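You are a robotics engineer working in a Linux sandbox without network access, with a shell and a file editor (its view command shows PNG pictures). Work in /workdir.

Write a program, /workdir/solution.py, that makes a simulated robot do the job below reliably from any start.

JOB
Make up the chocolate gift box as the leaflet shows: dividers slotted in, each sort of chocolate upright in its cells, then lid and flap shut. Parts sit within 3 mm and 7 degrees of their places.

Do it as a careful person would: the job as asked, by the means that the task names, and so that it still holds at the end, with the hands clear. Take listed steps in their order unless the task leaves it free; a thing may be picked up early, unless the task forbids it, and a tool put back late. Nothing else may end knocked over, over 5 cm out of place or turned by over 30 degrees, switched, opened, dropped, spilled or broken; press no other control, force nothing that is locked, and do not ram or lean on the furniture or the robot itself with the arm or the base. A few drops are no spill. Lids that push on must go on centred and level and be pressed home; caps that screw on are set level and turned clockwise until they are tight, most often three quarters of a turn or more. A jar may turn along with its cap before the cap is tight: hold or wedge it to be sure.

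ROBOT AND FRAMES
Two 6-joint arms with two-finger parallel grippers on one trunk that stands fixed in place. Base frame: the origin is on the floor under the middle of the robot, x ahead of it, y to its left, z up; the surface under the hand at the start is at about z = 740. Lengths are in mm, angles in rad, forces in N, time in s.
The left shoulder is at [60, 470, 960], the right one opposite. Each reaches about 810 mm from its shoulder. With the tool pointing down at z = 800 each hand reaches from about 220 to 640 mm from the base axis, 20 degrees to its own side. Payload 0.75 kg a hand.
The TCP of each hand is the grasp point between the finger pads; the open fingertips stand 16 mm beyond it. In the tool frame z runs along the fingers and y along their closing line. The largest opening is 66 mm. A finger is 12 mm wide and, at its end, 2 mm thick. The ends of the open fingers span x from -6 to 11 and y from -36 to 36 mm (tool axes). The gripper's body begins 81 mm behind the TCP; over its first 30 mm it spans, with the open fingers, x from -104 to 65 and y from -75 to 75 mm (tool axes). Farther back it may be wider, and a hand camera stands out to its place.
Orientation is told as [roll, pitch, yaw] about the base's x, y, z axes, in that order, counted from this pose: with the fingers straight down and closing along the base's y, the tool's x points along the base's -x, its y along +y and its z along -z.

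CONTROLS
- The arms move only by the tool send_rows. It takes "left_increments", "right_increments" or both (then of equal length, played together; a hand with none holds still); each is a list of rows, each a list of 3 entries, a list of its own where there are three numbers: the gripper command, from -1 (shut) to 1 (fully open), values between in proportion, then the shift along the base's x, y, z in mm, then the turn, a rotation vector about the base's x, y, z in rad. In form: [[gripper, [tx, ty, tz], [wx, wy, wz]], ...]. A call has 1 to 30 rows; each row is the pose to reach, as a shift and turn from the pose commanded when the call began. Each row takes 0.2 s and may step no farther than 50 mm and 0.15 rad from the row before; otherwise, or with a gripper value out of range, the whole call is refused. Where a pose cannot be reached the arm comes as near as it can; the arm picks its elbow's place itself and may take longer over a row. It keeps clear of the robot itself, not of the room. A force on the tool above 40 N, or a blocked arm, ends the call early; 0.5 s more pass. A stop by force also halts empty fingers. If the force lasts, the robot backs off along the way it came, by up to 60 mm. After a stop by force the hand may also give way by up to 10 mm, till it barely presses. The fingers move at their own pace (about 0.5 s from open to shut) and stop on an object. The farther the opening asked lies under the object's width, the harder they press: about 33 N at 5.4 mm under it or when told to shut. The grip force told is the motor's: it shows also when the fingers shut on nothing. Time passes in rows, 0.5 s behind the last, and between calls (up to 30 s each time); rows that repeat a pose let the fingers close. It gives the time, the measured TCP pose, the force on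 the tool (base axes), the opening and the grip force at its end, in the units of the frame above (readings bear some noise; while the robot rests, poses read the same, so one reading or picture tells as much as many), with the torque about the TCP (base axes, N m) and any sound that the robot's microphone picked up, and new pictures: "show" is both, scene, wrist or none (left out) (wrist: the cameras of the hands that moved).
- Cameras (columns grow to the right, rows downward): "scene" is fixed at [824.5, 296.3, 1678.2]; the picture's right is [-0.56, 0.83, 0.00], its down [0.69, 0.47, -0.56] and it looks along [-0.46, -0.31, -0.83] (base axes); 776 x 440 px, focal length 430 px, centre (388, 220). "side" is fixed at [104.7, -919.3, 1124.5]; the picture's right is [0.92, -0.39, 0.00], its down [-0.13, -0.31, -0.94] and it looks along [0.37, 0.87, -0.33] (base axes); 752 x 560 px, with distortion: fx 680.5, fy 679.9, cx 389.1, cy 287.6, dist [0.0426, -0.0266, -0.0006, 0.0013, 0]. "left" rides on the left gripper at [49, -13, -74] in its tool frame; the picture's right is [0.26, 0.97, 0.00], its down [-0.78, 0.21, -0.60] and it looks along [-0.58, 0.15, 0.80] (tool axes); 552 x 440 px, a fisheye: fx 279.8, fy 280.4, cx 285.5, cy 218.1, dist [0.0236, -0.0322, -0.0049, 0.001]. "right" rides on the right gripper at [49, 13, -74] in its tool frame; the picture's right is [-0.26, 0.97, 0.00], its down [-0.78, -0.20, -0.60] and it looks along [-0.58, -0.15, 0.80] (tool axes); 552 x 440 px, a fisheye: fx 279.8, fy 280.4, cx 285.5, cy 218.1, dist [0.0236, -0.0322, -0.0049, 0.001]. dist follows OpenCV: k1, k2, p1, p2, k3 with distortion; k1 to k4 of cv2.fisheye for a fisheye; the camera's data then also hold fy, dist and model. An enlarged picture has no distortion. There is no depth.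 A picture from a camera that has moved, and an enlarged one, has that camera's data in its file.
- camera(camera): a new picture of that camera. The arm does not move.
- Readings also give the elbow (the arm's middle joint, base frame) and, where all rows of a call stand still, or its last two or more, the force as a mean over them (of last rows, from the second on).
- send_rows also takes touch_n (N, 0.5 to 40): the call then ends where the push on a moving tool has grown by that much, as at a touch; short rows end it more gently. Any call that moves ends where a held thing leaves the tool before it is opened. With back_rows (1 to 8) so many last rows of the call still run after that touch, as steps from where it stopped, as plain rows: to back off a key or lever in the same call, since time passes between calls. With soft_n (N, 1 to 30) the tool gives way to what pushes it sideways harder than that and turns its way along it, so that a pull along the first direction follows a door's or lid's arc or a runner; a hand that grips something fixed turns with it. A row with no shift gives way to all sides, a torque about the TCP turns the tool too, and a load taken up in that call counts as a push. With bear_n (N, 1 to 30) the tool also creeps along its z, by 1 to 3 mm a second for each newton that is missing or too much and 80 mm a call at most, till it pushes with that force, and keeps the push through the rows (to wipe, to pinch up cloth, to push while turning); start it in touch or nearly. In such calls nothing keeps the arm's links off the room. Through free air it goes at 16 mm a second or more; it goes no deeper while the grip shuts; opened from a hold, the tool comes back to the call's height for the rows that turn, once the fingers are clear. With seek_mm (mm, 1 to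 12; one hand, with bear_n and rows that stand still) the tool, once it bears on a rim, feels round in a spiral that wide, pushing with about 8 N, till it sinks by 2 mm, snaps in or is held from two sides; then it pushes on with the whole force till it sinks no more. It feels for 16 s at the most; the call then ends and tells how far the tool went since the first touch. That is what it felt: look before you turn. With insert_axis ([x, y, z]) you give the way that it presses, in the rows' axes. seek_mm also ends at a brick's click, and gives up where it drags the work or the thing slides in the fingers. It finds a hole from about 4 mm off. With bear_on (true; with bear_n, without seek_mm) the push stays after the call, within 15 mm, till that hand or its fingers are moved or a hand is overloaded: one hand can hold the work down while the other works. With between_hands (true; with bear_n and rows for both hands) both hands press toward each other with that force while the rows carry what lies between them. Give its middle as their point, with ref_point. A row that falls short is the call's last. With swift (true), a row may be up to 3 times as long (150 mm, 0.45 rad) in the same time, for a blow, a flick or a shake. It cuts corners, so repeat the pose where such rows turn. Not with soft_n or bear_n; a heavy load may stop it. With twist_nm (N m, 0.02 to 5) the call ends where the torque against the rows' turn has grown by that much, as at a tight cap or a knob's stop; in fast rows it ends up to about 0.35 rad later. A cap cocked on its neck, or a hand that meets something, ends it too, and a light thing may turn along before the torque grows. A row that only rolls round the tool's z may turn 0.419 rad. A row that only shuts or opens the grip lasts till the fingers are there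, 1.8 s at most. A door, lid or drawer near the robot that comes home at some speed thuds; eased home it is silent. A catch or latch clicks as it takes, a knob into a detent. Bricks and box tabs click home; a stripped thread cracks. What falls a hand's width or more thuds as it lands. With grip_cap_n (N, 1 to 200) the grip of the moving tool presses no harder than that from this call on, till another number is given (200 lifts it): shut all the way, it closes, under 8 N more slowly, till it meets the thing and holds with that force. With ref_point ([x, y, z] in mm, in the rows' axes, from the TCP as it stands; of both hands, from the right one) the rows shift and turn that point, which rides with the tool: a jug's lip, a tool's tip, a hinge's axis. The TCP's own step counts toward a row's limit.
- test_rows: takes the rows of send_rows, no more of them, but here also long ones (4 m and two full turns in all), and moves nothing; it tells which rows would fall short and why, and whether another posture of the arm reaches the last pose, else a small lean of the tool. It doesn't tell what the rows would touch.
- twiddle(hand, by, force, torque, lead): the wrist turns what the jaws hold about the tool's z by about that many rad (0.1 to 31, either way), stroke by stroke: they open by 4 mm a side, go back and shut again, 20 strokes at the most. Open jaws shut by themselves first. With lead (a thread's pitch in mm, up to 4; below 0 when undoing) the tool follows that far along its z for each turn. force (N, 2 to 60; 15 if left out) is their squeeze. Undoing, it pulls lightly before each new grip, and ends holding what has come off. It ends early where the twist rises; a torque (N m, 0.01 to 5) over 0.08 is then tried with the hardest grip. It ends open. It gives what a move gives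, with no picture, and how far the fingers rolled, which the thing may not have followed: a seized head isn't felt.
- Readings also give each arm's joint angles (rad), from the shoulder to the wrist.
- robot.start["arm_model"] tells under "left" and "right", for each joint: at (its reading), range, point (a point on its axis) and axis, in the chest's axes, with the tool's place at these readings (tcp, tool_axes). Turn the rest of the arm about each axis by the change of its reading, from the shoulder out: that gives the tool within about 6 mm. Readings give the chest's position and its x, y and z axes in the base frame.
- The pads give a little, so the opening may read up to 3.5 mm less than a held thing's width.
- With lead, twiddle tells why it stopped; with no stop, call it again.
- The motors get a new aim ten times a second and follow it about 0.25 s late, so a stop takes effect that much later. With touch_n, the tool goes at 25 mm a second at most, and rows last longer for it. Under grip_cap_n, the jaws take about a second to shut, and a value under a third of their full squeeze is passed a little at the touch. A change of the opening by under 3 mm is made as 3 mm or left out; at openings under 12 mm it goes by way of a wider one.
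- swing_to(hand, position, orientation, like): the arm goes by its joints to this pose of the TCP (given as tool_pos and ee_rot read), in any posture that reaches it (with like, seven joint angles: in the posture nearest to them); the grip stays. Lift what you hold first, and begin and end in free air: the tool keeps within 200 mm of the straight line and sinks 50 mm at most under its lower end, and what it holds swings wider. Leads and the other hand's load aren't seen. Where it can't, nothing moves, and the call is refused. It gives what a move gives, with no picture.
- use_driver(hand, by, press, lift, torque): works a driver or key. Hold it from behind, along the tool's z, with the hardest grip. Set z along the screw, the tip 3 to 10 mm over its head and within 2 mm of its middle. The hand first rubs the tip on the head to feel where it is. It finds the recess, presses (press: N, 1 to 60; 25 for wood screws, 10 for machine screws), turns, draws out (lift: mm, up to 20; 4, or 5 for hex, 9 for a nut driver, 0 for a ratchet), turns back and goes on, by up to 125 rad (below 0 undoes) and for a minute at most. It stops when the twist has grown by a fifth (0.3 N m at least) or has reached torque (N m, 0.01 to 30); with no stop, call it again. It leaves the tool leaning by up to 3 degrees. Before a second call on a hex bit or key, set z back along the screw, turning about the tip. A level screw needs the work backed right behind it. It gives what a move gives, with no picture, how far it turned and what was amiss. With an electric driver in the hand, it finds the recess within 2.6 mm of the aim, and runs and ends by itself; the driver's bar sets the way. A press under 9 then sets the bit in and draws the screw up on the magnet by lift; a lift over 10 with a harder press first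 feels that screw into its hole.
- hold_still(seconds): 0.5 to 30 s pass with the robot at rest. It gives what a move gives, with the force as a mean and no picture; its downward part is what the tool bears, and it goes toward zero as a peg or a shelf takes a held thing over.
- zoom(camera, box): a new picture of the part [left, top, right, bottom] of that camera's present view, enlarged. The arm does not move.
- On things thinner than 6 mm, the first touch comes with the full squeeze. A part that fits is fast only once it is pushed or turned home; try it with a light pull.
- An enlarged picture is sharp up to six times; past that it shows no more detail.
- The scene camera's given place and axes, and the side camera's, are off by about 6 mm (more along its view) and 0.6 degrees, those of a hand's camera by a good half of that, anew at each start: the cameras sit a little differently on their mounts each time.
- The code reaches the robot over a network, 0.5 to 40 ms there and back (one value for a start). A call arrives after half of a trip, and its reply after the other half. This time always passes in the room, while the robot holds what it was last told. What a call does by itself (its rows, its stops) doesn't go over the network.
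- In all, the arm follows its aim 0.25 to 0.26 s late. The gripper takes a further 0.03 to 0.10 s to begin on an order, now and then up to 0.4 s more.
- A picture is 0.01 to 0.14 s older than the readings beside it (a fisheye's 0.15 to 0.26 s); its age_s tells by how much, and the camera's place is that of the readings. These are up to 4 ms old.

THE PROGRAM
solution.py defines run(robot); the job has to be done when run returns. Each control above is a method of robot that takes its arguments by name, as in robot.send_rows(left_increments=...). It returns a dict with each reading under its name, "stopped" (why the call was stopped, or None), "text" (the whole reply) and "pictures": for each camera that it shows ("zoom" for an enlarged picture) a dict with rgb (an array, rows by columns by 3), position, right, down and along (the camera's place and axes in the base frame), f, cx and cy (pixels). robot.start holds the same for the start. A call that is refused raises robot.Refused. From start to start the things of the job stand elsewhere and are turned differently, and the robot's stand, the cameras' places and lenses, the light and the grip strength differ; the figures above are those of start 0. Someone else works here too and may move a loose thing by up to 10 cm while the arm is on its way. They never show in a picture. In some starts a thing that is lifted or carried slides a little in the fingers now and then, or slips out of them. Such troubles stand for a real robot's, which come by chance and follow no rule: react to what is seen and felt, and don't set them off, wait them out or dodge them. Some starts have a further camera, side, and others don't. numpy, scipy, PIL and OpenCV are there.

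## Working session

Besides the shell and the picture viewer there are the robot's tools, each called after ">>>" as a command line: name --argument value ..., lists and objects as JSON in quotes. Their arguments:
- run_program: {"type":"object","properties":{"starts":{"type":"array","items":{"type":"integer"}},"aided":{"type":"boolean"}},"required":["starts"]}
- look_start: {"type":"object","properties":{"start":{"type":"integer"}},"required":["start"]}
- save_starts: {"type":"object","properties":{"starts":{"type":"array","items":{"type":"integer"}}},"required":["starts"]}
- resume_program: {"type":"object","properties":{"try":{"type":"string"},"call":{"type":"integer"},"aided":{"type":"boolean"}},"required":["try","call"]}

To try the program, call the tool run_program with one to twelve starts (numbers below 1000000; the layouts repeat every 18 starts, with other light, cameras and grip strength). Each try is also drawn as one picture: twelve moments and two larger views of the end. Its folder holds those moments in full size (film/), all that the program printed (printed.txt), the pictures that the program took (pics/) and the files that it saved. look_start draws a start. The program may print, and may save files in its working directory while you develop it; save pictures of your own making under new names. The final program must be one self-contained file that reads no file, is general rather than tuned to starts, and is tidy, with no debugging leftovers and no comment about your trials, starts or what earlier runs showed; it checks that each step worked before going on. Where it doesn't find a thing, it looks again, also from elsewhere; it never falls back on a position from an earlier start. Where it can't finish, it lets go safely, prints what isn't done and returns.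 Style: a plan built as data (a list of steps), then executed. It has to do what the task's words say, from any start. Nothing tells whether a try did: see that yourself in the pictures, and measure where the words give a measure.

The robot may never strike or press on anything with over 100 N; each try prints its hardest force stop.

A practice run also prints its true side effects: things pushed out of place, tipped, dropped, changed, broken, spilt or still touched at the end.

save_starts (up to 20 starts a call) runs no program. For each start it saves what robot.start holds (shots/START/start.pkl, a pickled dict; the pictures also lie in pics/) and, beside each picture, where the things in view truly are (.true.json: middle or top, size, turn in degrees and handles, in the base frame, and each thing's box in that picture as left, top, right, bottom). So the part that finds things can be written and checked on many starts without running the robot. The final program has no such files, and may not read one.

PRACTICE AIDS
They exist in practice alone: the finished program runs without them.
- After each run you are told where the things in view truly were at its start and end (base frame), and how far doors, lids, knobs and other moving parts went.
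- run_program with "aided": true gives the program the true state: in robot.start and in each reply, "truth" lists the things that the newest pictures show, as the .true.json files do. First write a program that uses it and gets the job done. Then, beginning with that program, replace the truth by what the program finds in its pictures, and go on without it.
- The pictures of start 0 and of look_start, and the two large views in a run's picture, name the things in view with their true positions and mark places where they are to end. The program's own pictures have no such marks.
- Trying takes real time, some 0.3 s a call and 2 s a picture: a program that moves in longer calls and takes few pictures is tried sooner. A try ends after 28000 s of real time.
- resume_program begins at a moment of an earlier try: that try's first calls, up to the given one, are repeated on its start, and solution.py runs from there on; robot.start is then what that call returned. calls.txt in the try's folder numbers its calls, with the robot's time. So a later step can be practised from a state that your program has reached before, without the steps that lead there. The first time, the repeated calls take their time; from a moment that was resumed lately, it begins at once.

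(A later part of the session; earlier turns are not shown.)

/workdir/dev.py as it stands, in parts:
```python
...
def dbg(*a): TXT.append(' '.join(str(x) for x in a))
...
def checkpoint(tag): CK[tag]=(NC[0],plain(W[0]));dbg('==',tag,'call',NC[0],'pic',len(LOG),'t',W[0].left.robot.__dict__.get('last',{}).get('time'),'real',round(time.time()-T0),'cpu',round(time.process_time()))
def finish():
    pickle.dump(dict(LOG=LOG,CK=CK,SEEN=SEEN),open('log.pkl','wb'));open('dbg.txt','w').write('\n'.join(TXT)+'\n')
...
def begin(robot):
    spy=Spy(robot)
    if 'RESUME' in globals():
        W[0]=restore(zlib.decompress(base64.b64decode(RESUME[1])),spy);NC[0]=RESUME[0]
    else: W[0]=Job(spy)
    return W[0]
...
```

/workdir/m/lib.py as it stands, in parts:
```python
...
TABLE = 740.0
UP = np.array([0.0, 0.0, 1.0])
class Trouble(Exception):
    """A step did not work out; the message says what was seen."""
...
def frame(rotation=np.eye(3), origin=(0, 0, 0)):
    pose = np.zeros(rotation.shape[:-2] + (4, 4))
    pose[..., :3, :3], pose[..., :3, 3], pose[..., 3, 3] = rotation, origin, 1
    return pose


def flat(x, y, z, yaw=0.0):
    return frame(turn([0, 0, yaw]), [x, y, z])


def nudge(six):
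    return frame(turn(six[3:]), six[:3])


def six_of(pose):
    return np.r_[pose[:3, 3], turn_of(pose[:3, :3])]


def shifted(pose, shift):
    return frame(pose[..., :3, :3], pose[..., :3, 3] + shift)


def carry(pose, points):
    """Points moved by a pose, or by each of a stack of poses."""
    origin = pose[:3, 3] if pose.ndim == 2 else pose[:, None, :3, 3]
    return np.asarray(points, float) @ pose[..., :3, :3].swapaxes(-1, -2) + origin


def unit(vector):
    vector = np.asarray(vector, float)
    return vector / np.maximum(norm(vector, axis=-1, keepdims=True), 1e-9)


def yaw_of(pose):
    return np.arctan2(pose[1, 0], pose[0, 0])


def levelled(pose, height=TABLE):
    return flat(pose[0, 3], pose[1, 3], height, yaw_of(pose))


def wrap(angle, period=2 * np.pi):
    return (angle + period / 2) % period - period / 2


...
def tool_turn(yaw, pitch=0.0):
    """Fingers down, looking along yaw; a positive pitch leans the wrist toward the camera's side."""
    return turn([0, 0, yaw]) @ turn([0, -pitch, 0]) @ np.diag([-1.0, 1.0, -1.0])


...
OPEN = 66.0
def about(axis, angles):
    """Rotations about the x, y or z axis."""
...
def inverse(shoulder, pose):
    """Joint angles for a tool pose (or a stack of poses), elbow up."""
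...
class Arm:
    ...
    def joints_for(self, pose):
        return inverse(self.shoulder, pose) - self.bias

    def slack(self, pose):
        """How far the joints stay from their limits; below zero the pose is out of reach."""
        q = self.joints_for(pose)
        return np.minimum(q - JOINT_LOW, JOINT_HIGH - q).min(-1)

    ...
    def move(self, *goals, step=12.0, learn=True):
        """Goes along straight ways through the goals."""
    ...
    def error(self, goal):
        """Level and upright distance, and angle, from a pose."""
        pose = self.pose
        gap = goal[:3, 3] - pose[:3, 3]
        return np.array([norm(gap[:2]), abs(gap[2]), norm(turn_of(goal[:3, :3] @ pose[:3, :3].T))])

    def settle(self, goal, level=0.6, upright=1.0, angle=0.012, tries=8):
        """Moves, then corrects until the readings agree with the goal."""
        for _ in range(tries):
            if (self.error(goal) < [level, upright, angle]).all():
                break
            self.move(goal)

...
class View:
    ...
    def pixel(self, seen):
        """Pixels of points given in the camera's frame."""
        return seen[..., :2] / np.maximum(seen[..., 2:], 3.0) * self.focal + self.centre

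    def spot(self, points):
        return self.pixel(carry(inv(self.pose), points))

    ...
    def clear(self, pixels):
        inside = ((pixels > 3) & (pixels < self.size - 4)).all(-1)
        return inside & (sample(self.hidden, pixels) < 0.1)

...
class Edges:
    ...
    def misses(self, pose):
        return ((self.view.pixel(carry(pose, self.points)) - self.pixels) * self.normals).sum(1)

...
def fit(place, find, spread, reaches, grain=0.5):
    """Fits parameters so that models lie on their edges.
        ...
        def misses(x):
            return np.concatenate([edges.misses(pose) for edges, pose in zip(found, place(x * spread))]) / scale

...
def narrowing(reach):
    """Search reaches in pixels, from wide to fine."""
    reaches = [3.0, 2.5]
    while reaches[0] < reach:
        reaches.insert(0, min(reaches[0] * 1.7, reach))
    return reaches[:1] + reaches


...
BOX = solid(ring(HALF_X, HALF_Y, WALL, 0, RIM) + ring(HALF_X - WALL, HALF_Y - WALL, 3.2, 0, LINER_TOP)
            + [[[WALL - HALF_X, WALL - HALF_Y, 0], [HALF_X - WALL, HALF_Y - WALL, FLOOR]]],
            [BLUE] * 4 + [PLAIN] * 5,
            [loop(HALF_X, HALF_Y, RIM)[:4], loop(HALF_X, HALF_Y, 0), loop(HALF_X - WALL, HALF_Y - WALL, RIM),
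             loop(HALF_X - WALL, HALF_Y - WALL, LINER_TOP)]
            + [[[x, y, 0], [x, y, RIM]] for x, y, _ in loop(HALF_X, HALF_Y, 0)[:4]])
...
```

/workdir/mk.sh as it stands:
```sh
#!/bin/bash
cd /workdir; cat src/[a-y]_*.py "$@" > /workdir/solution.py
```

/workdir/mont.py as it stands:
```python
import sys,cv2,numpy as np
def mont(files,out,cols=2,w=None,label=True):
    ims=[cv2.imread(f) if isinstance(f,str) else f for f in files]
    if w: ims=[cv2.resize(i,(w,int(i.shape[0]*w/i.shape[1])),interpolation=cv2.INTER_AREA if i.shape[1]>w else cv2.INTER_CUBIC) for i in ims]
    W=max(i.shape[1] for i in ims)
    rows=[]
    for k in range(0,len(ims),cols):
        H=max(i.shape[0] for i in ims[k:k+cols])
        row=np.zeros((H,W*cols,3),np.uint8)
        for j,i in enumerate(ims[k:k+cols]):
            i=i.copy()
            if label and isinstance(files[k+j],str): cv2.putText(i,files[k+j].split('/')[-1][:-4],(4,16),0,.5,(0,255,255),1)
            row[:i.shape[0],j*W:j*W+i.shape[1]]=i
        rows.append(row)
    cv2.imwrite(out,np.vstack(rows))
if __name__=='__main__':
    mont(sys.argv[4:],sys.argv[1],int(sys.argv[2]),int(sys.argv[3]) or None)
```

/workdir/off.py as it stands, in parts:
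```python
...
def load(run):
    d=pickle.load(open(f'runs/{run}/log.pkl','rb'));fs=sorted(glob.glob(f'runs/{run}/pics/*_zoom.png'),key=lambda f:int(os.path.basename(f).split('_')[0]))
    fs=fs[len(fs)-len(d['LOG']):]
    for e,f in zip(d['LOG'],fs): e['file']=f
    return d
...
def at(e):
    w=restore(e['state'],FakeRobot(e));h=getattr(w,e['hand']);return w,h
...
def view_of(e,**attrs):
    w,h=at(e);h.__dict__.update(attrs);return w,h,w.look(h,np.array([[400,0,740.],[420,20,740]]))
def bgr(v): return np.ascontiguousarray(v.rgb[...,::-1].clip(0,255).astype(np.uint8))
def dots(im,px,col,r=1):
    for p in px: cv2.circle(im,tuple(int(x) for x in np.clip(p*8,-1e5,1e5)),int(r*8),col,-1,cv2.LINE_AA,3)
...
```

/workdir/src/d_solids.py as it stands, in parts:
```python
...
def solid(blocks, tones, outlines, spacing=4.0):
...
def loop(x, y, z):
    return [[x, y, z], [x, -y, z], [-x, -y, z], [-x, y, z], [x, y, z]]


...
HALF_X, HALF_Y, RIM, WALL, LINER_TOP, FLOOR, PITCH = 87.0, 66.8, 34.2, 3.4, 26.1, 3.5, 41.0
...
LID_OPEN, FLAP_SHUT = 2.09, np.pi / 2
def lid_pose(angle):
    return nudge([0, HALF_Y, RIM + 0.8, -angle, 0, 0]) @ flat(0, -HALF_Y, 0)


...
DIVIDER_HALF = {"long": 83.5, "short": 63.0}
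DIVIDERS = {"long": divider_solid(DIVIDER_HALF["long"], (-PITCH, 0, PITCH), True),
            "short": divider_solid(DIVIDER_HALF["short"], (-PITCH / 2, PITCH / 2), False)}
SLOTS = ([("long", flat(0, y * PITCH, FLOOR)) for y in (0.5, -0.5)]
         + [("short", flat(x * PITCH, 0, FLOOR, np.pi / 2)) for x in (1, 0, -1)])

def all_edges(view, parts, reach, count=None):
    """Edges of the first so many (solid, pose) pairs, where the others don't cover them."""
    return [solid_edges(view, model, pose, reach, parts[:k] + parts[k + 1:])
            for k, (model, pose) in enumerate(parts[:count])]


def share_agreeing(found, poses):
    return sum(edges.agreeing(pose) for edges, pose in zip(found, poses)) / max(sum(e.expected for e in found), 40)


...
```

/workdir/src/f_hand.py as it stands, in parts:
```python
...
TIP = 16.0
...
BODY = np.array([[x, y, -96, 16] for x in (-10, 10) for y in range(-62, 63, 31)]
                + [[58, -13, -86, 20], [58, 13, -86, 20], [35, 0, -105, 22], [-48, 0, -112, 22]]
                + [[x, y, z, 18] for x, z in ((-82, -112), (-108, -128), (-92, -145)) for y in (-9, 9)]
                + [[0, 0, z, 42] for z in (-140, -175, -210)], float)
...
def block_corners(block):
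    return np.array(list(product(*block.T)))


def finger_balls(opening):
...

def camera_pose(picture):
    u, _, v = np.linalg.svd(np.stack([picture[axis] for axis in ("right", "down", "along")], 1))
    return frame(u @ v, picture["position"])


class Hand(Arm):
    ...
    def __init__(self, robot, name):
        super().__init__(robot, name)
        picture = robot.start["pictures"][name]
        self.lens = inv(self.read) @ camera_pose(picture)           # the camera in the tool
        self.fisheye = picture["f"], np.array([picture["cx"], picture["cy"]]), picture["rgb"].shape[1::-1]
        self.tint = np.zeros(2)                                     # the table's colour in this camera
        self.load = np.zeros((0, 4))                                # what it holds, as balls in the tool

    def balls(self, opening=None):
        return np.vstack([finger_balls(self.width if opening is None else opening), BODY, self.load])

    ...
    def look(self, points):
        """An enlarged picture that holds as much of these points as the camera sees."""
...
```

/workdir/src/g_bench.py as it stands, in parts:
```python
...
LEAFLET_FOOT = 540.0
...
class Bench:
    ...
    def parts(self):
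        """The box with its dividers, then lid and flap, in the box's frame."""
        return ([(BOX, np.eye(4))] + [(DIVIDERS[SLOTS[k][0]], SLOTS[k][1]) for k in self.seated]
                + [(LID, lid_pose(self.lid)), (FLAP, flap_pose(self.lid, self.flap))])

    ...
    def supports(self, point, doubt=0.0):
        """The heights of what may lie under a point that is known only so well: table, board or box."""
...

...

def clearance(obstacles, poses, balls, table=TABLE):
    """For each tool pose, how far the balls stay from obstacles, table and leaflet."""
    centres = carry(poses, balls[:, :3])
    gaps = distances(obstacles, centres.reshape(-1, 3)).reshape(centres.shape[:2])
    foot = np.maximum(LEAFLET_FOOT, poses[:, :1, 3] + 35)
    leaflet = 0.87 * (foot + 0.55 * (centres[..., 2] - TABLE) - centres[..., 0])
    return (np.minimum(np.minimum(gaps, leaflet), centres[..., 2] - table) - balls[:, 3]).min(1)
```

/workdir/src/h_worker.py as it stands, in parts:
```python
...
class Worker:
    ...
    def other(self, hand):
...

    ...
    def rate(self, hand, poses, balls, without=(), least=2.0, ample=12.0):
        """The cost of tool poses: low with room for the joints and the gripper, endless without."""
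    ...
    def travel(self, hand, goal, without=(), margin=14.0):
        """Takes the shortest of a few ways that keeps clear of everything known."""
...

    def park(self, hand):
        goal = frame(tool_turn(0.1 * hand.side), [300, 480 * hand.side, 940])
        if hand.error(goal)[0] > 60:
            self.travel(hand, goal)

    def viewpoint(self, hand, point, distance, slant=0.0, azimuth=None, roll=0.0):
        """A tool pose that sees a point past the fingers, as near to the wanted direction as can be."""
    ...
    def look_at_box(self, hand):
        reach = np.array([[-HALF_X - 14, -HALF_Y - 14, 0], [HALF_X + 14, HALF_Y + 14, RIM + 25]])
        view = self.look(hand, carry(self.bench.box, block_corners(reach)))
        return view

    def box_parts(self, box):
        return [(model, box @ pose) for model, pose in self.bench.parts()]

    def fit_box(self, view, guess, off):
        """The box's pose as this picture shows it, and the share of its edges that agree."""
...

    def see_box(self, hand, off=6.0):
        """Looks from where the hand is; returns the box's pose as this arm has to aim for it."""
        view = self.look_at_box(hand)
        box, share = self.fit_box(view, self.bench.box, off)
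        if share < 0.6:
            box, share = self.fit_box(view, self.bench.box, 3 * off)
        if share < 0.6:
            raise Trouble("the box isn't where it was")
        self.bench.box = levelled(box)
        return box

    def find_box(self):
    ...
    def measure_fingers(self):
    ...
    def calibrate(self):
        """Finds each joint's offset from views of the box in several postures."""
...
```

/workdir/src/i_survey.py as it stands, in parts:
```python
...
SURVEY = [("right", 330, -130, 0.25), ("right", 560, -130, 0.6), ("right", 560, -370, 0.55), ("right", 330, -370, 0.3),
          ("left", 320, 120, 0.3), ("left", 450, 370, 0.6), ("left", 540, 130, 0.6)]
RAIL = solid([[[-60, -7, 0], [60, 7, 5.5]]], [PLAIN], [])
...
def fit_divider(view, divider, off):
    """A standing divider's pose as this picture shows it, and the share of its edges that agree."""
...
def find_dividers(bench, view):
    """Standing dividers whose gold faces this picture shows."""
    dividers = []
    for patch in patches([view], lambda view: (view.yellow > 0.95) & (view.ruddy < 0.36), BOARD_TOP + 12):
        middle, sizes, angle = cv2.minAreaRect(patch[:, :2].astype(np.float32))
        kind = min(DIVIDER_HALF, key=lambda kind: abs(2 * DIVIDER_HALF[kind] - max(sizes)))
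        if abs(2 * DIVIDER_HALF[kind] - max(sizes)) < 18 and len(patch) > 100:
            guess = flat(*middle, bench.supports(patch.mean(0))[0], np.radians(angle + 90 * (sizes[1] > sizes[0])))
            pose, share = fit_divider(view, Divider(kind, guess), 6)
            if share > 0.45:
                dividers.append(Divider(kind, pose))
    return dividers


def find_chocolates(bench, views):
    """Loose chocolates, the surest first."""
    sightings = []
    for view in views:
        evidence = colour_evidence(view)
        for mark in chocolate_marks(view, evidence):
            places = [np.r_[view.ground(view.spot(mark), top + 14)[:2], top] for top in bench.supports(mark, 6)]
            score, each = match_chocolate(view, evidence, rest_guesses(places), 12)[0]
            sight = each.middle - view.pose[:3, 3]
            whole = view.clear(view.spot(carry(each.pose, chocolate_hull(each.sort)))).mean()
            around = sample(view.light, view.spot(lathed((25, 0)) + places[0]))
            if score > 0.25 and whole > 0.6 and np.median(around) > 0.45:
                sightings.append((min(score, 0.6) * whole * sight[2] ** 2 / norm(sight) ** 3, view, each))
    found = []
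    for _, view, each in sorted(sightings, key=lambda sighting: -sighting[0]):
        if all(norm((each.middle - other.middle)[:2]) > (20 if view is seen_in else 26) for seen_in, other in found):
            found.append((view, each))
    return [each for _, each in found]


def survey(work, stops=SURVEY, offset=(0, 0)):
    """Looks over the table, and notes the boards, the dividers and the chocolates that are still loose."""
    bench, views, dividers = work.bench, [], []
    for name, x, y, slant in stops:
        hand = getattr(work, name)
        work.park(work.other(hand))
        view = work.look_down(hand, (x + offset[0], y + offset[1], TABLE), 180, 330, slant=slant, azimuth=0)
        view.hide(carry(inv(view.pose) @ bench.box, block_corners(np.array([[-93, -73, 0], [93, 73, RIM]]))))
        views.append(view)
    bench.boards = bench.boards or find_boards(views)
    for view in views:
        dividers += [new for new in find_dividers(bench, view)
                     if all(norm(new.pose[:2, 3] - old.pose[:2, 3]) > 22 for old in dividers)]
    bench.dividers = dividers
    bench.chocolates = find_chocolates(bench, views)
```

```bash
cd /workdir; python3 - <<'E'
s=open('src/g_bench.py').read()
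s=s.replace('''def clearance(obstacles, poses, balls, table=TABLE):''','''def clearance(obstacles, poses, balls, table=TABLE, foot=None):''')
s=s.replace('''    foot = np.maximum(LEAFLET_FOOT, poses[:, :1, 3] + 35)
''','''    foot = np.maximum(LEAFLET_FOOT, poses[:, :1, 3] + 35 if foot is None else foot)
''')
open('src/g_bench.py','w').write(s)
s=open('src/d_solids.py').read()
s=s.replace('''

def all_edges''','''# The leaflet's pattern, seen from above with the hinge at the top.
PATTERN = [["foil", "star", "nut", "star"],
           ["nut", "foil", "foil", "nut"],
           ["star", "nut", "star", "foil"]]
CELLS = [(sort, np.array([(column - 1.5) * PITCH, (1 - row) * PITCH, FLOOR]))
         for row, sorts in enumerate(PATTERN) for column, sort in enumerate(sorts)]


def all_edges''')
open('src/d_solids.py','w').write(s)
s=open('src/f_hand.py').read()
s=s.replace('''        self.load = np.zeros((0, 4))                                # what it holds, as balls in the tool
''','''        self.take(None)

    def take(self, thing, pose=None, balls=np.zeros((0, 4))):
        """Notes what the hand holds, its pose in the tool, and its shape as balls."""
        self.held, self.hold, self.held_balls = thing, pose, balls
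''')
s=s.replace('''        return np.vstack([finger_balls(self.width if opening is None else opening), BODY, self.load])''','''        load = [] if self.held is None else [np.c_[carry(self.hold, self.held_balls[:, :3]), self.held_balls[:, 3]]]
        return np.vstack([finger_balls(self.width if opening is None else opening), BODY, *load])''')
s=s.replace('''def camera_pose''','''def balls_along(lines, radius, spacing):
    points = solid([], [], lines, spacing).points
    return np.c_[np.vstack([points, *lines]), np.full(len(points) + sum(map(len, lines)), radius)]


def camera_pose''')
open('src/f_hand.py','w').write(s)
s=open('src/h_worker.py').read()
s=s.replace('''        view = self.look(hand, carry(self.bench.box, block_corners(reach)))
        return view
''','''        return self.look(hand, carry(self.bench.box, block_corners(reach)))
''')
s=s.replace('''    def box_parts(self, box):
        return [(model, box @ pose) for model, pose in self.bench.parts()]

''','')
s=s.replace('''    def see_box(self, hand, off=6.0):
        """Looks from where the hand is; returns the box's pose as this arm has to aim for it."""
        view = self.look_at_box(hand)
        box, share''','''    def see_box(self, view, off=6.0):
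        """The box's pose as the arm that took this picture has to aim for it."""
        box, share''')
open('src/h_worker.py','w').write(s)
s=open('src/i_survey.py').read()
s=s.replace('''        if abs(2 * DIVIDER_HALF[kind] - max(sizes)) < 18 and len(patch) > 100:
            guess = flat(*middle, bench.supports(patch.mean(0))[0], np.radians(angle + 90 * (sizes[1] > sizes[0])))
''','''        guess = flat(*middle, bench.supports(patch.mean(0))[0], np.radians(angle + 90 * (sizes[1] > sizes[0])))
        ends = carry(guess, [[side * (max(sizes) / 2 + 8), 0, 16] for side in (-1, 1)])
        if abs(2 * DIVIDER_HALF[kind] - max(sizes)) < 18 and len(patch) > 100 and view.clear(view.spot(ends)).all():
''')
s=s.replace("if score > 0.25 and whole > 0.6 and np.median(around) > 0.45:","if score > 0.25 and whole > 0.6 and np.median(around) > 0.45 and unit(sight)[2] < -0.5:")
s=s.replace("    bench.chocolates = find_chocolates(bench, views)","    bench.chocolates = find_chocolates(bench, views)[:len(CELLS) - len(bench.packed)]")
s=s.replace('''("left", 320, 120, 0.3), ("left", 450, 370, 0.6), ("left", 540, 130, 0.6)]''','''("left", 490, 340, 0.6), ("left", 540, 130, 0.6), ("left", 320, 160, 0.3)]''')
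open('src/i_survey.py','w').write(s)
E
cat > src/j_box.py <<'E'


# ------------------------------------------------------------------ drawing the box near

def grip_pose(tips, yaw, lean=0.0):
    """The tool pose with its fingertips at a point."""
    return frame(tool_turn(yaw, lean), tips) @ flat(0, 0, -TIP)


BOX_BALLS = np.vstack([balls_along([loop(HALF_X - 5, HALF_Y - 5, 5)] + [[[-80, y, 5], [80, y, 5]] for y in (-32, 0, 32)], 5, 18),
                       balls_along([carry(lid_pose(LID_OPEN), loop(HALF_X, HALF_Y + 15, 0) - np.array([0, 15, 0]))], 5, 35)])
WALL_GRIPS = [grip_pose(tips, yaw + flip, lean)
              for tips, yaw in (([-83.7, 3, 20], np.pi / 2), ([83.7, 3, 20], np.pi / 2), ([12, -63.5, 20], 0))
              for flip in (0, np.pi) for lean in (0, -0.3, 0.3)]


def place_costs(work, places):
    """How badly each place suits the box: both arms have to reach it, with the lid on the far side."""
    def beyond(hand, points, reach):
        return np.maximum(norm(carry(places, points)[..., :2] - hand.shoulder[:2], axis=-1).max(1) - reach, 0)

    corners = carry(places, loop(HALF_X, HALF_Y, 0))[..., 0].min(1)
    front = carry(places, [[0, -HALF_Y, 0]])[:, 0, 0]
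    gap = clearance(work.bench.obstacles(["box"]), places, BOX_BALLS, table=0, foot=0)
    cost = ((beyond(work.right, [place for _, place in CELLS], 560) / 35) ** 2
            + (beyond(work.left, [pose[:3, 3] for _, pose in SLOTS], 550) / 20) ** 2
            + (wrap(np.arctan2(places[:, 1, 0], places[:, 0, 0]) + 1.1) / 0.5) ** 2
            + (np.maximum(275 - front, 0) / 15) ** 2 + 4 * (np.maximum(35 - gap, 0) / 25) ** 2)
    return np.where((gap > 9) & (corners > 222), cost, np.inf)


def box_path(work, hand, grip, goal):
    """Poses of the box on a clear way to the goal, for one grip; or None."""
    start = work.bench.box
    obstacles = work.obstacles(hand, ["box"])
    balls = np.vstack([BOX_BALLS, np.c_[carry(grip, BODY[:, :3]), BODY[:, 3]]])
    foot = carry(start, loop(HALF_X, HALF_Y, 0))[:, 0].max() + 25
    least = wrap(yaw_of(goal) - yaw_of(start))
    for swing, lift, lag in product((least, least - 2 * np.pi * np.sign(least)), (22, 38, 52), (1, 2, 0.5)):
        steps = np.linspace(0, 1, int(max(abs(swing) / 0.06, norm(goal[:2, 3] - start[:2, 3]) / 9, 1)) + 2)
        places = start[:3, 3] + np.outer(steps ** max(1 / lag, 1), goal[:3, 3] - start[:3, 3]) + lift * UP
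        path = frame(about(2, yaw_of(start) + swing * steps ** max(lag, 1)), places)
        if hand.slack(path @ grip).min() > 0 and abs(np.diff(hand.joints_for(path @ grip), axis=0)).max() < 0.6:
            gaps = clearance(obstacles, path[::2], balls, foot=foot)
            if (gaps > np.minimum(gaps[0] + 40 * steps[::2], 16) - 1).all():
                return path
    return None


def plan_carry(work):
    """The hand, grip and way that take the box to the best place within reach; None if it stands well."""
    start = work.bench.box
    places = np.array([flat(x, y, TABLE, yaw) for x in range(320, 441, 12) for y in range(-40, 161, 12)
                       for yaw in np.radians([*range(-100, -25, 10), *range(0, 240, 40)])])
    costs = place_costs(work, places)
    present = place_costs(work, start[None])[0]
    if present < costs.min() + 1.5:
        return None
    grips = [(work.rate(hand, (start @ grip)[None], hand.balls(26), ["walls", "hand"], least=5)[0]
              + 3 * abs(grip[1, 3] < -40) + 10 * (1 + grip[2, 2]), hand, grip) for hand in work.hands for grip in WALL_GRIPS]
    options = []
    for cost, hand, grip in grips:
        if np.isfinite(cost):
            total = cost + np.where((hand.slack(places @ grip) > 0.04) & (costs < present - 1), 3 * costs, np.inf)
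            options += [(total[k], hand, grip, places[k]) for k in np.argsort(total)[:12] if np.isfinite(total[k])]
    for _, hand, grip, goal in sorted(options, key=lambda option: option[0])[:80]:
        path = box_path(work, hand, grip, goal)
        if path is not None:
            return hand, grip, path
    if present > 12:
        raise Trouble("the box can't be brought within reach of both arms")
    return None


def carry_box(work, hand, grip, path):
    bench = work.bench
    work.park(work.other(hand))
    hand.grip(26)
    work.travel(hand, shifted(bench.box @ grip, 42 * UP))
    planned = bench.box
    box = work.see_box(work.look_at_box(hand))
    if norm(six_of(inv(planned) @ box) / [1, 1, 2, 1, 1, 0.01]) > 20:
        return
    hand.settle(shifted(box @ grip, 24 * UP), level=1.5, upright=3, angle=0.03)
    hand.settle(box @ grip, level=1.5, upright=1.5, angle=0.03, tries=3)
    hand.grip(0, cap=14, rows=7)
    hand.take("box", inv(grip))
    if not 4 < hand.width < 10:
        raise Trouble("the fingers missed the box's wall")
    rise = (box[2, 3] - TABLE) * UP
    hand.move(*shifted(path @ grip, rise), step=16, learn=False)
    bench.box = levelled(path[-1])
    hand.settle(shifted(bench.box @ grip, rise), level=2, upright=1.5, angle=0.03, tries=3)
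    work.let_go(hand, 22, 42)
    work.see_box(work.look_at_box(hand))


def draw_box_near(work):
    for _ in range(5):
        for hand in work.hands:
            work.park(hand)
        plan = plan_carry(work)
        if plan is None:
            return
        carry_box(work, *plan)
    raise Trouble("the box doesn't come to stand where both arms reach it")
E
cat > src/k_div.py <<'E'


# ------------------------------------------------------------------ dividers

DIVIDER_GRIP = 12.5         # the fingertips' height over a divider's lower edge


def divider_balls(kind):
    half = DIVIDER_HALF[kind] - 3
    return balls_along([[[-half, 0, z], [half, 0, z]] for z in (3, 19)], 3, 14)


def choose_divider_grip(work, hand, slot):
    """The divider and the grip on it that suit both the place where it stands and its slot."""
    kind, place = SLOTS[slot]
    grips = np.array([grip_pose([0, 0, DIVIDER_GRIP + 4 * abs(lean)], yaw, lean)
                      for yaw in (0, np.pi) for lean in (0, -0.15, 0.15, -0.3, 0.3, -0.45, 0.45)])
    balls = hand.balls(10)
    leaning = 6 * np.arccos(-grips[:, 2, 2])
    setting = np.min([work.rate(hand, work.bench.box @ place @ flat(0, 0, 0, flip) @ grips, balls, ["hand"], ample=8)
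                      for flip in (0, np.pi)], 0)
    options = [(cost + norm(each.pose[:2, 3] - hand.shoulder[:2]) / 200, each, grip)
               for each in work.bench.dividers if each.kind == kind
               for cost, grip in zip(leaning + setting + work.rate(hand, each.pose @ grips, balls, [each], ample=8), grips)]
    cost, divider, grip = min(options, key=lambda option: option[0], default=(np.inf, None, None))
    if not np.isfinite(cost):
        raise Trouble(f"no {kind} divider is within reach")
    return divider, grip


def pick_divider(work, hand, slot):
    divider, grip = choose_divider_grip(work, hand, slot)
    hand.grip(OPEN)
    aside = unit((hand.shoulder - divider.pose[:3, 3]) @ divider.pose[:3, 1] * divider.pose[:3, 1])
    work.travel(hand, shifted(divider.pose @ grip, 62 * UP + 62 * aside))
    half = DIVIDER_HALF[divider.kind] + 15
    view = work.look(hand, carry(divider.pose, block_corners(np.array([[-half, -25, 0], [half, 25, 25]]))))
    pose, share = fit_divider(view, divider, 9)
    if share < 0.5:
        raise Trouble(f"the {divider.kind} divider isn't where it was")
    hand.opening = 24
    hand.move(shifted(pose @ grip, 30 * UP))
    hand.settle(shifted(pose @ grip, 16 * UP), level=1, upright=3, angle=0.02, tries=3)
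    hand.settle(pose @ grip, level=1, angle=0.02, tries=4)
    hand.grip(0, cap=20, rows=6)
    work.bench.dividers.remove(divider)
    hand.take(divider, inv(grip), divider_balls(divider.kind))
    if hand.width > 6:
        raise Trouble("the fingers closed on something thicker than a divider")
    hand.move(shifted(hand.pose, 14 * UP), step=7, learn=False)
    hand.move(shifted(hand.pose, 30 * UP))


def see_held_divider(work, hand, off):
    """Looks with both cameras, corrects the divider's pose in the hand, and returns the box's pose."""
    views = [work.look_at_box(each) for each in (work.other(hand), hand)]
    boxes = [work.see_box(view) for view in views]
    models, poses = zip((DIVIDERS[hand.held.kind], None), *work.bench.parts())
    rigid = len(models) - 2

    def scenes(x):
        seen = [box @ nudge(six) for box, six in zip(boxes, x.reshape(3, 6))]
        held = inv(seen[1]) @ hand.pose @ hand.hold @ nudge(x[12:])
        return [[inv(view.pose) @ box @ pose for pose in (held, *poses[1:])] for view, box in zip(views, seen)]

    def place(x):
        first, second = scenes(x)
        return first[:rigid] + second[:rigid] + [first, second]

    def find(placed, reach):
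        return [edges for view, scene in zip(views, placed[-2:])
                for edges in all_edges(view, list(zip(models, scene)), reach, rigid)]

    spread = [1, 1, 1, 0.005, 0.005, 0.005] * 2 + [off, 0.5, off, 0.02, off / 60, 0.008]
    x, _, found = fit(place, find, spread, narrowing(4 * off))
    if share_agreeing(found[::rigid], place(x)[:2 * rigid:rigid]) < 0.45:
        raise Trouble("the divider isn't in the hand as it should be")
    hand.hold = hand.hold @ nudge(x[12:])
    return boxes[1] @ nudge(x[6:12])


def divider_miss(kind, place, pose):
    """How far a divider is from a place: lengthwise, sideways at its worse end, and its higher end's height."""
    ends = carry(inv(place) @ pose, [[side * DIVIDER_HALF[kind], 0, 0] for side in (-1, 1)])
    return np.array([abs(ends[:, 0].mean()), abs(ends[:, 1]).max(), ends[:, 2].max()])


def watch_box(work, hand):
    """Puts a hand's camera where it sees into the box from a front corner."""
    box = work.bench.box
    hand.grip(OPEN)
    work.travel(hand, work.viewpoint(hand, box[:3, 3] + 25 * UP, 250, slant=0.85, azimuth=yaw_of(box) + 2.25))


def insert_divider(work, hand, slot):
    kind, place = SLOTS[slot]
    places = np.array([place, place @ flat(0, 0, 0, np.pi)])
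    place = places[work.rate(hand, work.bench.box @ places @ inv(hand.hold), hand.balls()[:-len(hand.held_balls)],
                             least=-2, ample=8).argmin()]

    def goal(lift):
        return box @ shifted(place, lift * UP) @ inv(hand.hold)

    box = work.bench.box
    work.travel(hand, goal(52))
    box = see_held_divider(work, hand, 5)
    # Each stage: the height to go to, and how far off it may be there lengthwise and sideways.
    stages, stage = [(35, 0.9, 1.5), (25.5, 1.2, 0.8), (12, 2, 2), (-2, 2, 2)], 0
    for _ in range(14):
        lift, lengthwise, sideways = stages[stage]
        free = stage < 2
        if free:
            hand.settle(goal(lift), level=0.45, upright=0.9, angle=0.005)
        else:
            hand.move(goal(lift), step=4, learn=False)
        box = see_held_divider(work, hand, 2.5)
        miss = divider_miss(kind, box @ place, hand.pose @ hand.hold)
        dbg("   stage", stage, miss, hand.error(goal(lift)) * [1, 1, 1000], six_of(hand.hold)[:3], hand.width)
        if (miss < [lengthwise, sideways, max(lift + 5, 1.5)]).all():
            stage += 1
        elif stage == 2 and miss[2] > 19:
            hand.move(goal(35), learn=False)
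            stage = 0
        if stage == len(stages):
            break
    else:
        raise Trouble("the divider doesn't go into its slots")
    work.let_go(hand, 14, 45)


def seat_divider(work, slot):
    hand = work.left
    watch_box(work, work.right)
    pick_divider(work, hand, slot)
    insert_divider(work, hand, slot)
    work.bench.seated.append(slot)
E
python3 - <<'E'
s=open('/workdir/src/h_worker.py').read()
s=s.replace('''    def park(self, hand):''','''    def let_go(self, hand, opening, lift):
        hand.grip(opening, rows=5)
        hand.take(None)
        hand.move(shifted(hand.pose, 14 * UP), shifted(hand.pose, lift * UP), step=8)

    def park(self, hand):''')
open('/workdir/src/h_worker.py','w').write(s)
E
cat > e13.py <<'E'
Job=Worker
def run(robot):
    w=begin(robot)
    try:
        w.measure_fingers();w.find_box();w.calibrate();checkpoint('cal')
        survey(w);b=w.bench;dbg(len(b.boards),[d.kind for d in b.dividers],len(b.chocolates));checkpoint('survey')
        draw_box_near(w);dbg(b.box[:2,3],np.degrees(yaw_of(b.box)));checkpoint('near')
        for k in range(5): seat_divider(w,k);checkpoint(f'div{k}')
    except Trouble: print(traceback.format_exc()[-500:])
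    finally: finish()
E
./mk.sh dev.py e13.py; python3 mock.py 1; cat m/dbg.txt
```

```text
--- seed 1 box [418.  38.] -37
heckpoint(f'div{k}')
                       ~~~~~~~~~~~~^^^^^
  File "solution.py", line 1492, in seat_divider
    pick_divider(work, hand, slot)
    ~~~~~~~~~~~~^^^^^^^^^^^^^^^^^^
  File "solution.py", line 1390, in pick_divider
    divider, grip = choose_divider_grip(work, hand, slot)
                    ~~~~~~~~~~~~~~~~~~~^^^^^^^^^^^^^^^^^^
  File "solution.py", line 1385, in choose_divider_grip
    raise Trouble(f"no {kind} divider is within reach")
Trouble: no short divider is within reach

[mock] t 253 calls 181 box [333.  18.] -30 seated 4 chocs 0 0 lid 2.09 0 hits {}
real 23
== cal call 30 pic 11 t 57.1 real 3 cpu 3
2 ['long', 'long', 'short', 'short'] 12
== survey call 46 pic 18 t 83.2 real 7 cpu 9
[332.  19.] -30.14691114320078
== near call 60 pic 20 t 115.6 real 9 cpu 10
   stage 0 [ 0.4  0.  34.3] [0.2 1.1 5.1] [-1.  -0.  27.3] 3.2
   stage 1 [ 0.   0.2 26.3] [0.1 0.8 1.7] [-1.   0.  27.4] 3.2
   stage 2 [ 0.2  0.8 10.9] [0.8 1.2 6.4] [-0.9  0.1 28. ] 3.2
   stage 3 [ 0.4  1.5 -2.9] [1.4 1.4 8.1] [-1.2  0.1 28.5] 3.2
== div0 call 90 pic 31 t 149.3 real 11 cpu 13
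   stage 0 [ 0.1  0.1 35.1] [0.1 0.  1.4] [-0.4  0.  27.5] 3.2
   stage 1 [ 0.2  0.4 25.5] [0.3 0.2 4. ] [-0.4  0.1 27.7] 3.2
   stage 2 [ 0.2  0.5 12. ] [0.4 0.1 3.4] [-0.6  0.1 27.6] 3.2
   stage 3 [ 0.4  0.2 -2.3] [0.2 0.8 6.2] [-0.7  0.  28.1] 3.2
== div1 call 120 pic 42 t 181.4 real 14 cpu 16
   stage 0 [ 0.5  0.2 35.3] [0.3 0.3 9.5] [ 1.4 -0.1 27.2] 3.2
   stage 1 [ 0.   0.2 26. ] [0.1 0.3 3.9] [ 1.2 -0.1 27.3] 3.2
   stage 2 [ 1.   0.6 13.6] [ 1.6  0.3 21.4] [ 0.6 -0.  27. ] 3.2
   stage 3 [ 0.3  0.4 -3.1] [0.6 1.3 4.2] [ 0.6  0.  28. ] 3.2
== div2 call 152 pic 53 t 218.9 real 18 cpu 20
   stage 0 [ 0.4  0.2 34.8] [0.2 0.5 6.3] [-0.4 -0.  27.1] 3.2
   stage 1 [ 0.1  0.1 25.6] [0.1 0.1 0.9] [-0.6 -0.  27.2] 3.2
   stage 2 [ 0.1  0.4 11.8] [0.3 0.3 3.3] [-0.6 -0.  27.3] 3.2
   stage 3 [ 2.   0.2 -2.3] [2.  0.3 2.5] [-1.9  0.  27.7] 3.2
== div3 call 181 pic 64 t 251.7 real 23 cpu 24
```

```bash
cd /workdir; sed -i 's/("left", 490, 340, 0.6), ("left", 540, 130, 0.6), ("left", 320, 160, 0.3)\]/("left", 440, 370, 0.6), ("left", 580, 330, 0.7), ("left", 540, 130, 0.6), ("left", 320, 160, 0.3)]/' src/i_survey.py; ./mk.sh dev.py e13.py; python3 mock.py 1,2,3,4 2>&1 | grep -v "^ "
```

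```text
--- seed 1 box [418.  38.] -37
[mock] t 297 calls 216 box [334.  18.] -30 seated 5 chocs 0 0 lid 2.09 0 hits {}
real 25
--- seed 2 box [457.  40.] -72
[mock] t 288 calls 212 box [334.  22.] -29 seated 5 chocs 0 0 lid 2.09 0 hits {}
real 25
--- seed 3 box [399.  59.] -161
e 1563, in run
Trouble: the left hand has no clear way

[mock] t 144 calls 73 box [329.  58.] -60 seated 0 chocs 0 0 lid 2.09 0 hits {}
real 10
--- seed 4 box [371. 160.] -89
[mock] t 285 calls 211 box [333.  93.] -30 seated 5 chocs 0 0 lid 2.09 0 hits {}
real 26
```

>>> run_program --starts '[3]' --aided true

```text
start 3: the program ran to its end; ended at 185 s after 111 calls; force stops 0; side effects: chocolates long is still touched; picture: runs/021_start3/film.png
truly, at the start (base frame, mm): chocolate gift box middle [481.0, 5.0, 757.0], turned 111.0 degrees; long divider middle [594.0, 266.0, 766.0], turned -92.0 degrees; long divider middle [552.0, 268.0, 766.0], turned -92.0 degrees; short divider middle [510.0, 269.0, 766.0], turned -92.0 degrees; short divider middle [468.0, 271.0, 766.0], turned -92.0 degrees; short divider middle [426.0, 272.0, 766.0], turned -92.0 degrees; foiled chocolate middle [397.0, -148.0, 768.0], turned -178.0 degrees; star chocolate middle [499.0, -271.0, 767.0], turned 63.0 degrees; nut chocolate middle [360.0, -411.0, 752.0], turned 116.0 degrees; star chocolate middle [446.0, -157.0, 767.0], turned -104.0 degrees; nut chocolate middle [440.0, -241.0, 767.0], turned -76.0 degrees; foiled chocolate middle [558.0, -252.0, 768.0], turned -48.0 degrees; foiled chocolate middle [367.0, -311.0, 753.0], turned 113.0 degrees; nut chocolate middle [479.0, -350.0, 767.0], turned 162.0 degrees; star chocolate middle [650.0, -240.0, 753.0], turned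 105.0 degrees; nut chocolate middle [618.0, -432.0, 753.0], turned -163.0 degrees
truly, at the end (base frame, mm): chocolate gift box middle [326.0, 31.0, 757.0], turned -30.0 degrees; long divider middle [594.0, 266.0, 766.0], turned -92.0 degrees; long divider middle [336.0, 49.0, 755.0], turned -30.0 degrees; short divider middle [510.0, 269.0, 766.0], turned -92.0 degrees; short divider middle [468.0, 271.0, 766.0], turned -92.0 degrees; short divider middle [426.0, 272.0, 766.0], turned -92.0 degrees; foiled chocolate middle [397.0, -148.0, 768.0], turned -178.0 degrees; star chocolate middle [499.0, -271.0, 767.0], turned 63.0 degrees; nut chocolate middle [360.0, -411.0, 752.0], turned 116.0 degrees; star chocolate middle [446.0, -157.0, 767.0], turned -104.0 degrees; nut chocolate middle [440.0, -241.0, 767.0], turned -76.0 degrees; foiled chocolate middle [558.0, -252.0, 768.0], turned -48.0 degrees; foiled chocolate middle [367.0, -311.0, 753.0], turned 113.0 degrees; nut chocolate middle [479.0, -350.0, 767.0], turned 162.0 degrees; star chocolate middle [650.0, -240.0, 753.0], turned 105.0 degrees; nut chocolate middle [618.0, -432.0, 753.0], turned -163.0 degrees
~^^^^^
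  File "solution.py", line 1493, in seat_divider
    insert_divider(work, hand, slot)
    ~~~~~~~~~~~~~~^^^^^^^^^^^^^^^^^^
  File "solution.py", line 1474, in insert_divider
    box = see_held_divider(work, hand, 2.5)
  File "solution.py", line 1415, in see_held_divider
    boxes = [work.see_box(view) for view in views]
             ~~~~~~~~~~~~^^^^^^
  File "solution.py", line 1081, in see_box
    raise Trouble("the box isn't where it was")
<run_path>.Trouble: the box isn't where it was
```

```bash
cd /workdir; cat runs/021_start3/dbg.txt; f=(runs/021_start3/pics/*_zoom.png); python3 mont.py v/a.png 4 400 ${f[@]: -12}
```

```text
== cal call 31 pic 11 t None real 49 cpu 2
2 ['short', 'short', 'long', 'long', 'short'] 12
== survey call 49 pic 19 t None real 77 cpu 7
[331.6  29.2] -30.08403991483292
== near call 64 pic 21 t 138.7 real 116 cpu 7
   stage 0 [ 3.7  1.4 30.3] [ 3.7  7.6 46. ] [14.3 -0.  24.6] 1.7
   stage 0 [ 0.6  0.9 34.8] [ 1.3  0.3 34.1] [12.8 -0.1 24.4] 1.7
   stage 1 [ 0.6  0.5 27.3] [ 0.5  1.  14. ] [12.5 -0.  25. ] 1.7
   stage 2 [ 0.   1.  10.3] [ 0.3  2.8 34.2] [14.   0.4 25.3] 1.7
```

View /workdir/v/a.png

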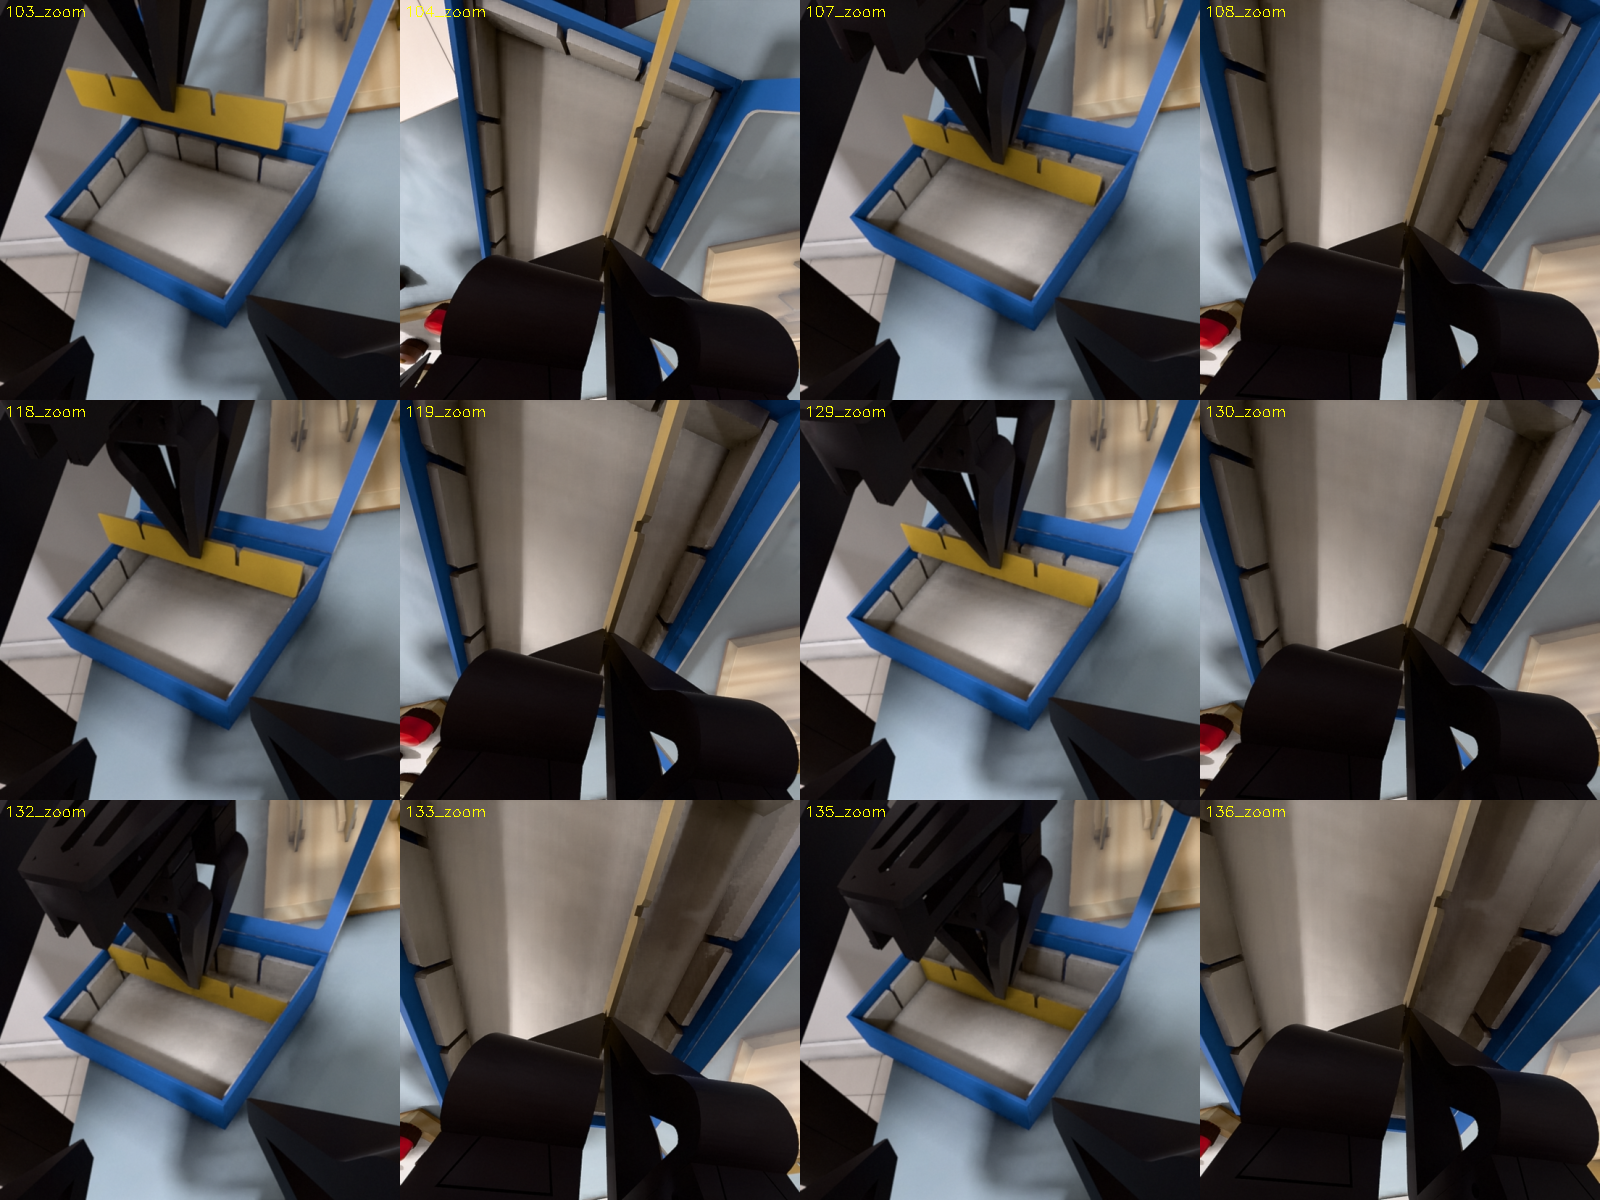

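```bash
cd /workdir; sed -n '84,100p' runs/021_start3/calls.txt | cut -c1-250; cat > t17.py <<'E'
exec(open('off.py').read())
d=load('021_start3')
for e in d['LOG'][-13:]:
    if e['hand']=='left':
        w,h=at(e);print(e['call'],e['stack'][:3],np.round(h.joints*100),'sag',h.sag*1000,'band',h.band*1000,'cmd-q',(inverse(h.shoulder,h.command)-h.joints)*1000, None if h.hold is None else six_of(flat(0,0,0)@h.hold@frame(tool_turn(0)))*[1,1,1,57,57,57])
E
python3 t17.py
```

```text
84 169.6 s zoom
85 169.7 s zoom
86 170.6 s send_rows
87 171.3 s send_rows
88 172.0 s send_rows
89 172.8 s send_rows
90 173.5 s send_rows
91 174.2 s send_rows
92 175.0 s send_rows
93 175.7 s send_rows
94 175.7 s zoom
95 175.8 s zoom
96 176.7 s send_rows
97 177.4 s send_rows
98 178.1 s send_rows
99 178.8 s send_rows
100 179.6 s send_rows
69 ['look', 'pick_divider', 'seat_divider'] [-42.  58. 148.  -1. 108. 121.] sag [-1.  20.  18.1  1.  -6.6 -1. ] band [ 5.  16.6  5.5  1.7  1.5  6.6] cmd-q [ -4.3  -4.1 -26.6   0.3   7.    7. ] None
81 ['look', 'look_at_box', 'see_held_divider'] [-98.  68. 135.  -2. 113. -44.] sag [-1.  25.4  4.5 -0.4  7.1  0.8] band [ 5.  17.2  8.1  1.1  3.1  2.8] cmd-q [ -3.9  -8.3   3.9  -0.1 -11.2  -4. ] [  0.    0.   28.5   0.    0.  179.1]
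85 ['look', 'look_at_box', 'see_held_divider'] [-96.  77. 129.  -4. 112. -42.] sag [-0.9 22.4  9.3 -3.2 -3.3  1.8] band [ 5.  17.2 11.2  1.4  2.7  2.6] cmd-q [  1.   -5.8 -20.    4.9   5.6  -4.5] [  14.1   -0.5   23.6    1.2    2.4 -178.9]
95 ['look', 'look_at_box', 'see_held_divider'] [-98.  76. 128.   1. 113. -46.] sag [ 0.1 23.9 10.5 -0.6  0.1 -1.9] band [ 5.4 15.5 10.7  2.   1.7  5. ] cmd-q [-5.5 -8.5 -0.7 -1.8 -0.9  7.8] [  14.3   -0.    24.6   -1.7    2.7 -179. ]
105 ['look', 'look_at_box', 'see_held_divider'] [-99.  79. 127.   5. 114. -49.] sag [ 1.2 22.5  8.5  0.8 -0.  -0.8] band [ 5.8 14.   8.1  2.6  1.   4. ] cmd-q [ -7.1  -8.6 -16.1   1.5  -0.   -2.2] [ 12.8  -0.1  24.4   1.7  -6.4 178.6]
108 ['look', 'look_at_box', 'see_held_divider'] [-99.  80. 128.   4. 109. -48.] sag [ 1.2 22.5  8.5  0.8 -0.  -0.8] band [ 5.8 14.   8.1  2.6  1.   4. ] cmd-q [  6.6 -10.    0.7  -3.7  -3.7   7.3] [ 12.5  -0.   25.    2.7  -4.9 178.7]
111 ['look', 'look_at_box', 'see_held_divider'] [-98.  81. 132.   2. 103. -46.] sag [ 1.2 22.5  8.5  0.8 -0.  -0.8] band [ 5.8 14.   8.1  2.6  1.   4. ] cmd-q [ 5.5 -6.4  2.6 -6.7 -9.4  3.4] [ 14.    0.4  25.3   2.2  -1.8 178.7]
```

```bash
cd /workdir; cat >> off.py <<'E'
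def draw_edges(im,found,poses):
    for e,p in zip(found,poses):
        if len(e.points)==0: continue
        m=abs(e.misses(p));dots(im,e.pixels[m<1.2],(0,255,0));dots(im,e.pixels[m>=1.2],(0,0,255))
def draw_solid(im,v,model,pose,col=(255,0,255)):
    P=carry(inv(v.pose)@pose,model.points);dots(im,v.pixel(P[P[:,2]>10]),col,.8)
E
cat > t17.py <<'E'
exec(open('off.py').read())
d=load('021_start3');ims=[]
e=d['LOG'][-13];w,h,v=view_of(e);dv=min([x for x in w.bench.dividers if x.kind=='long'],key=lambda x:x.pose[0,3]);print(dv.pose[:3,3],h.pose[:3,3])
p,sh=fit_divider(v,dv,9);print(p[:3,3],sh,six_of(inv(dv.pose)@p)*[1,1,1,57,57,57])
im=bgr(v);draw_solid(im,v,DIVIDERS['long'],dv.pose,(255,0,0));draw_solid(im,v,DIVIDERS['long'],p);ims.append(im)
for k in (-12,-11):
    e=d['LOG'][k];w,h,v=view_of(e);im=bgr(v);b=w.see_box(v);draw_solid(im,v,BOX,b);draw_solid(im,v,DIVIDERS['long'],w.left.pose@w.left.hold,(0,255,0));ims.append(im)
mont(ims,'v/a.png',3,552)
E
python3 t17.py
```

```text
[569.  265.6 755.2] [503.4 270.7 838.3]
[560.9 258.6 750.8] 0.7888888888888889 [-7.4  7.9 -4.1  0.7 -0.8 -0.9]
```

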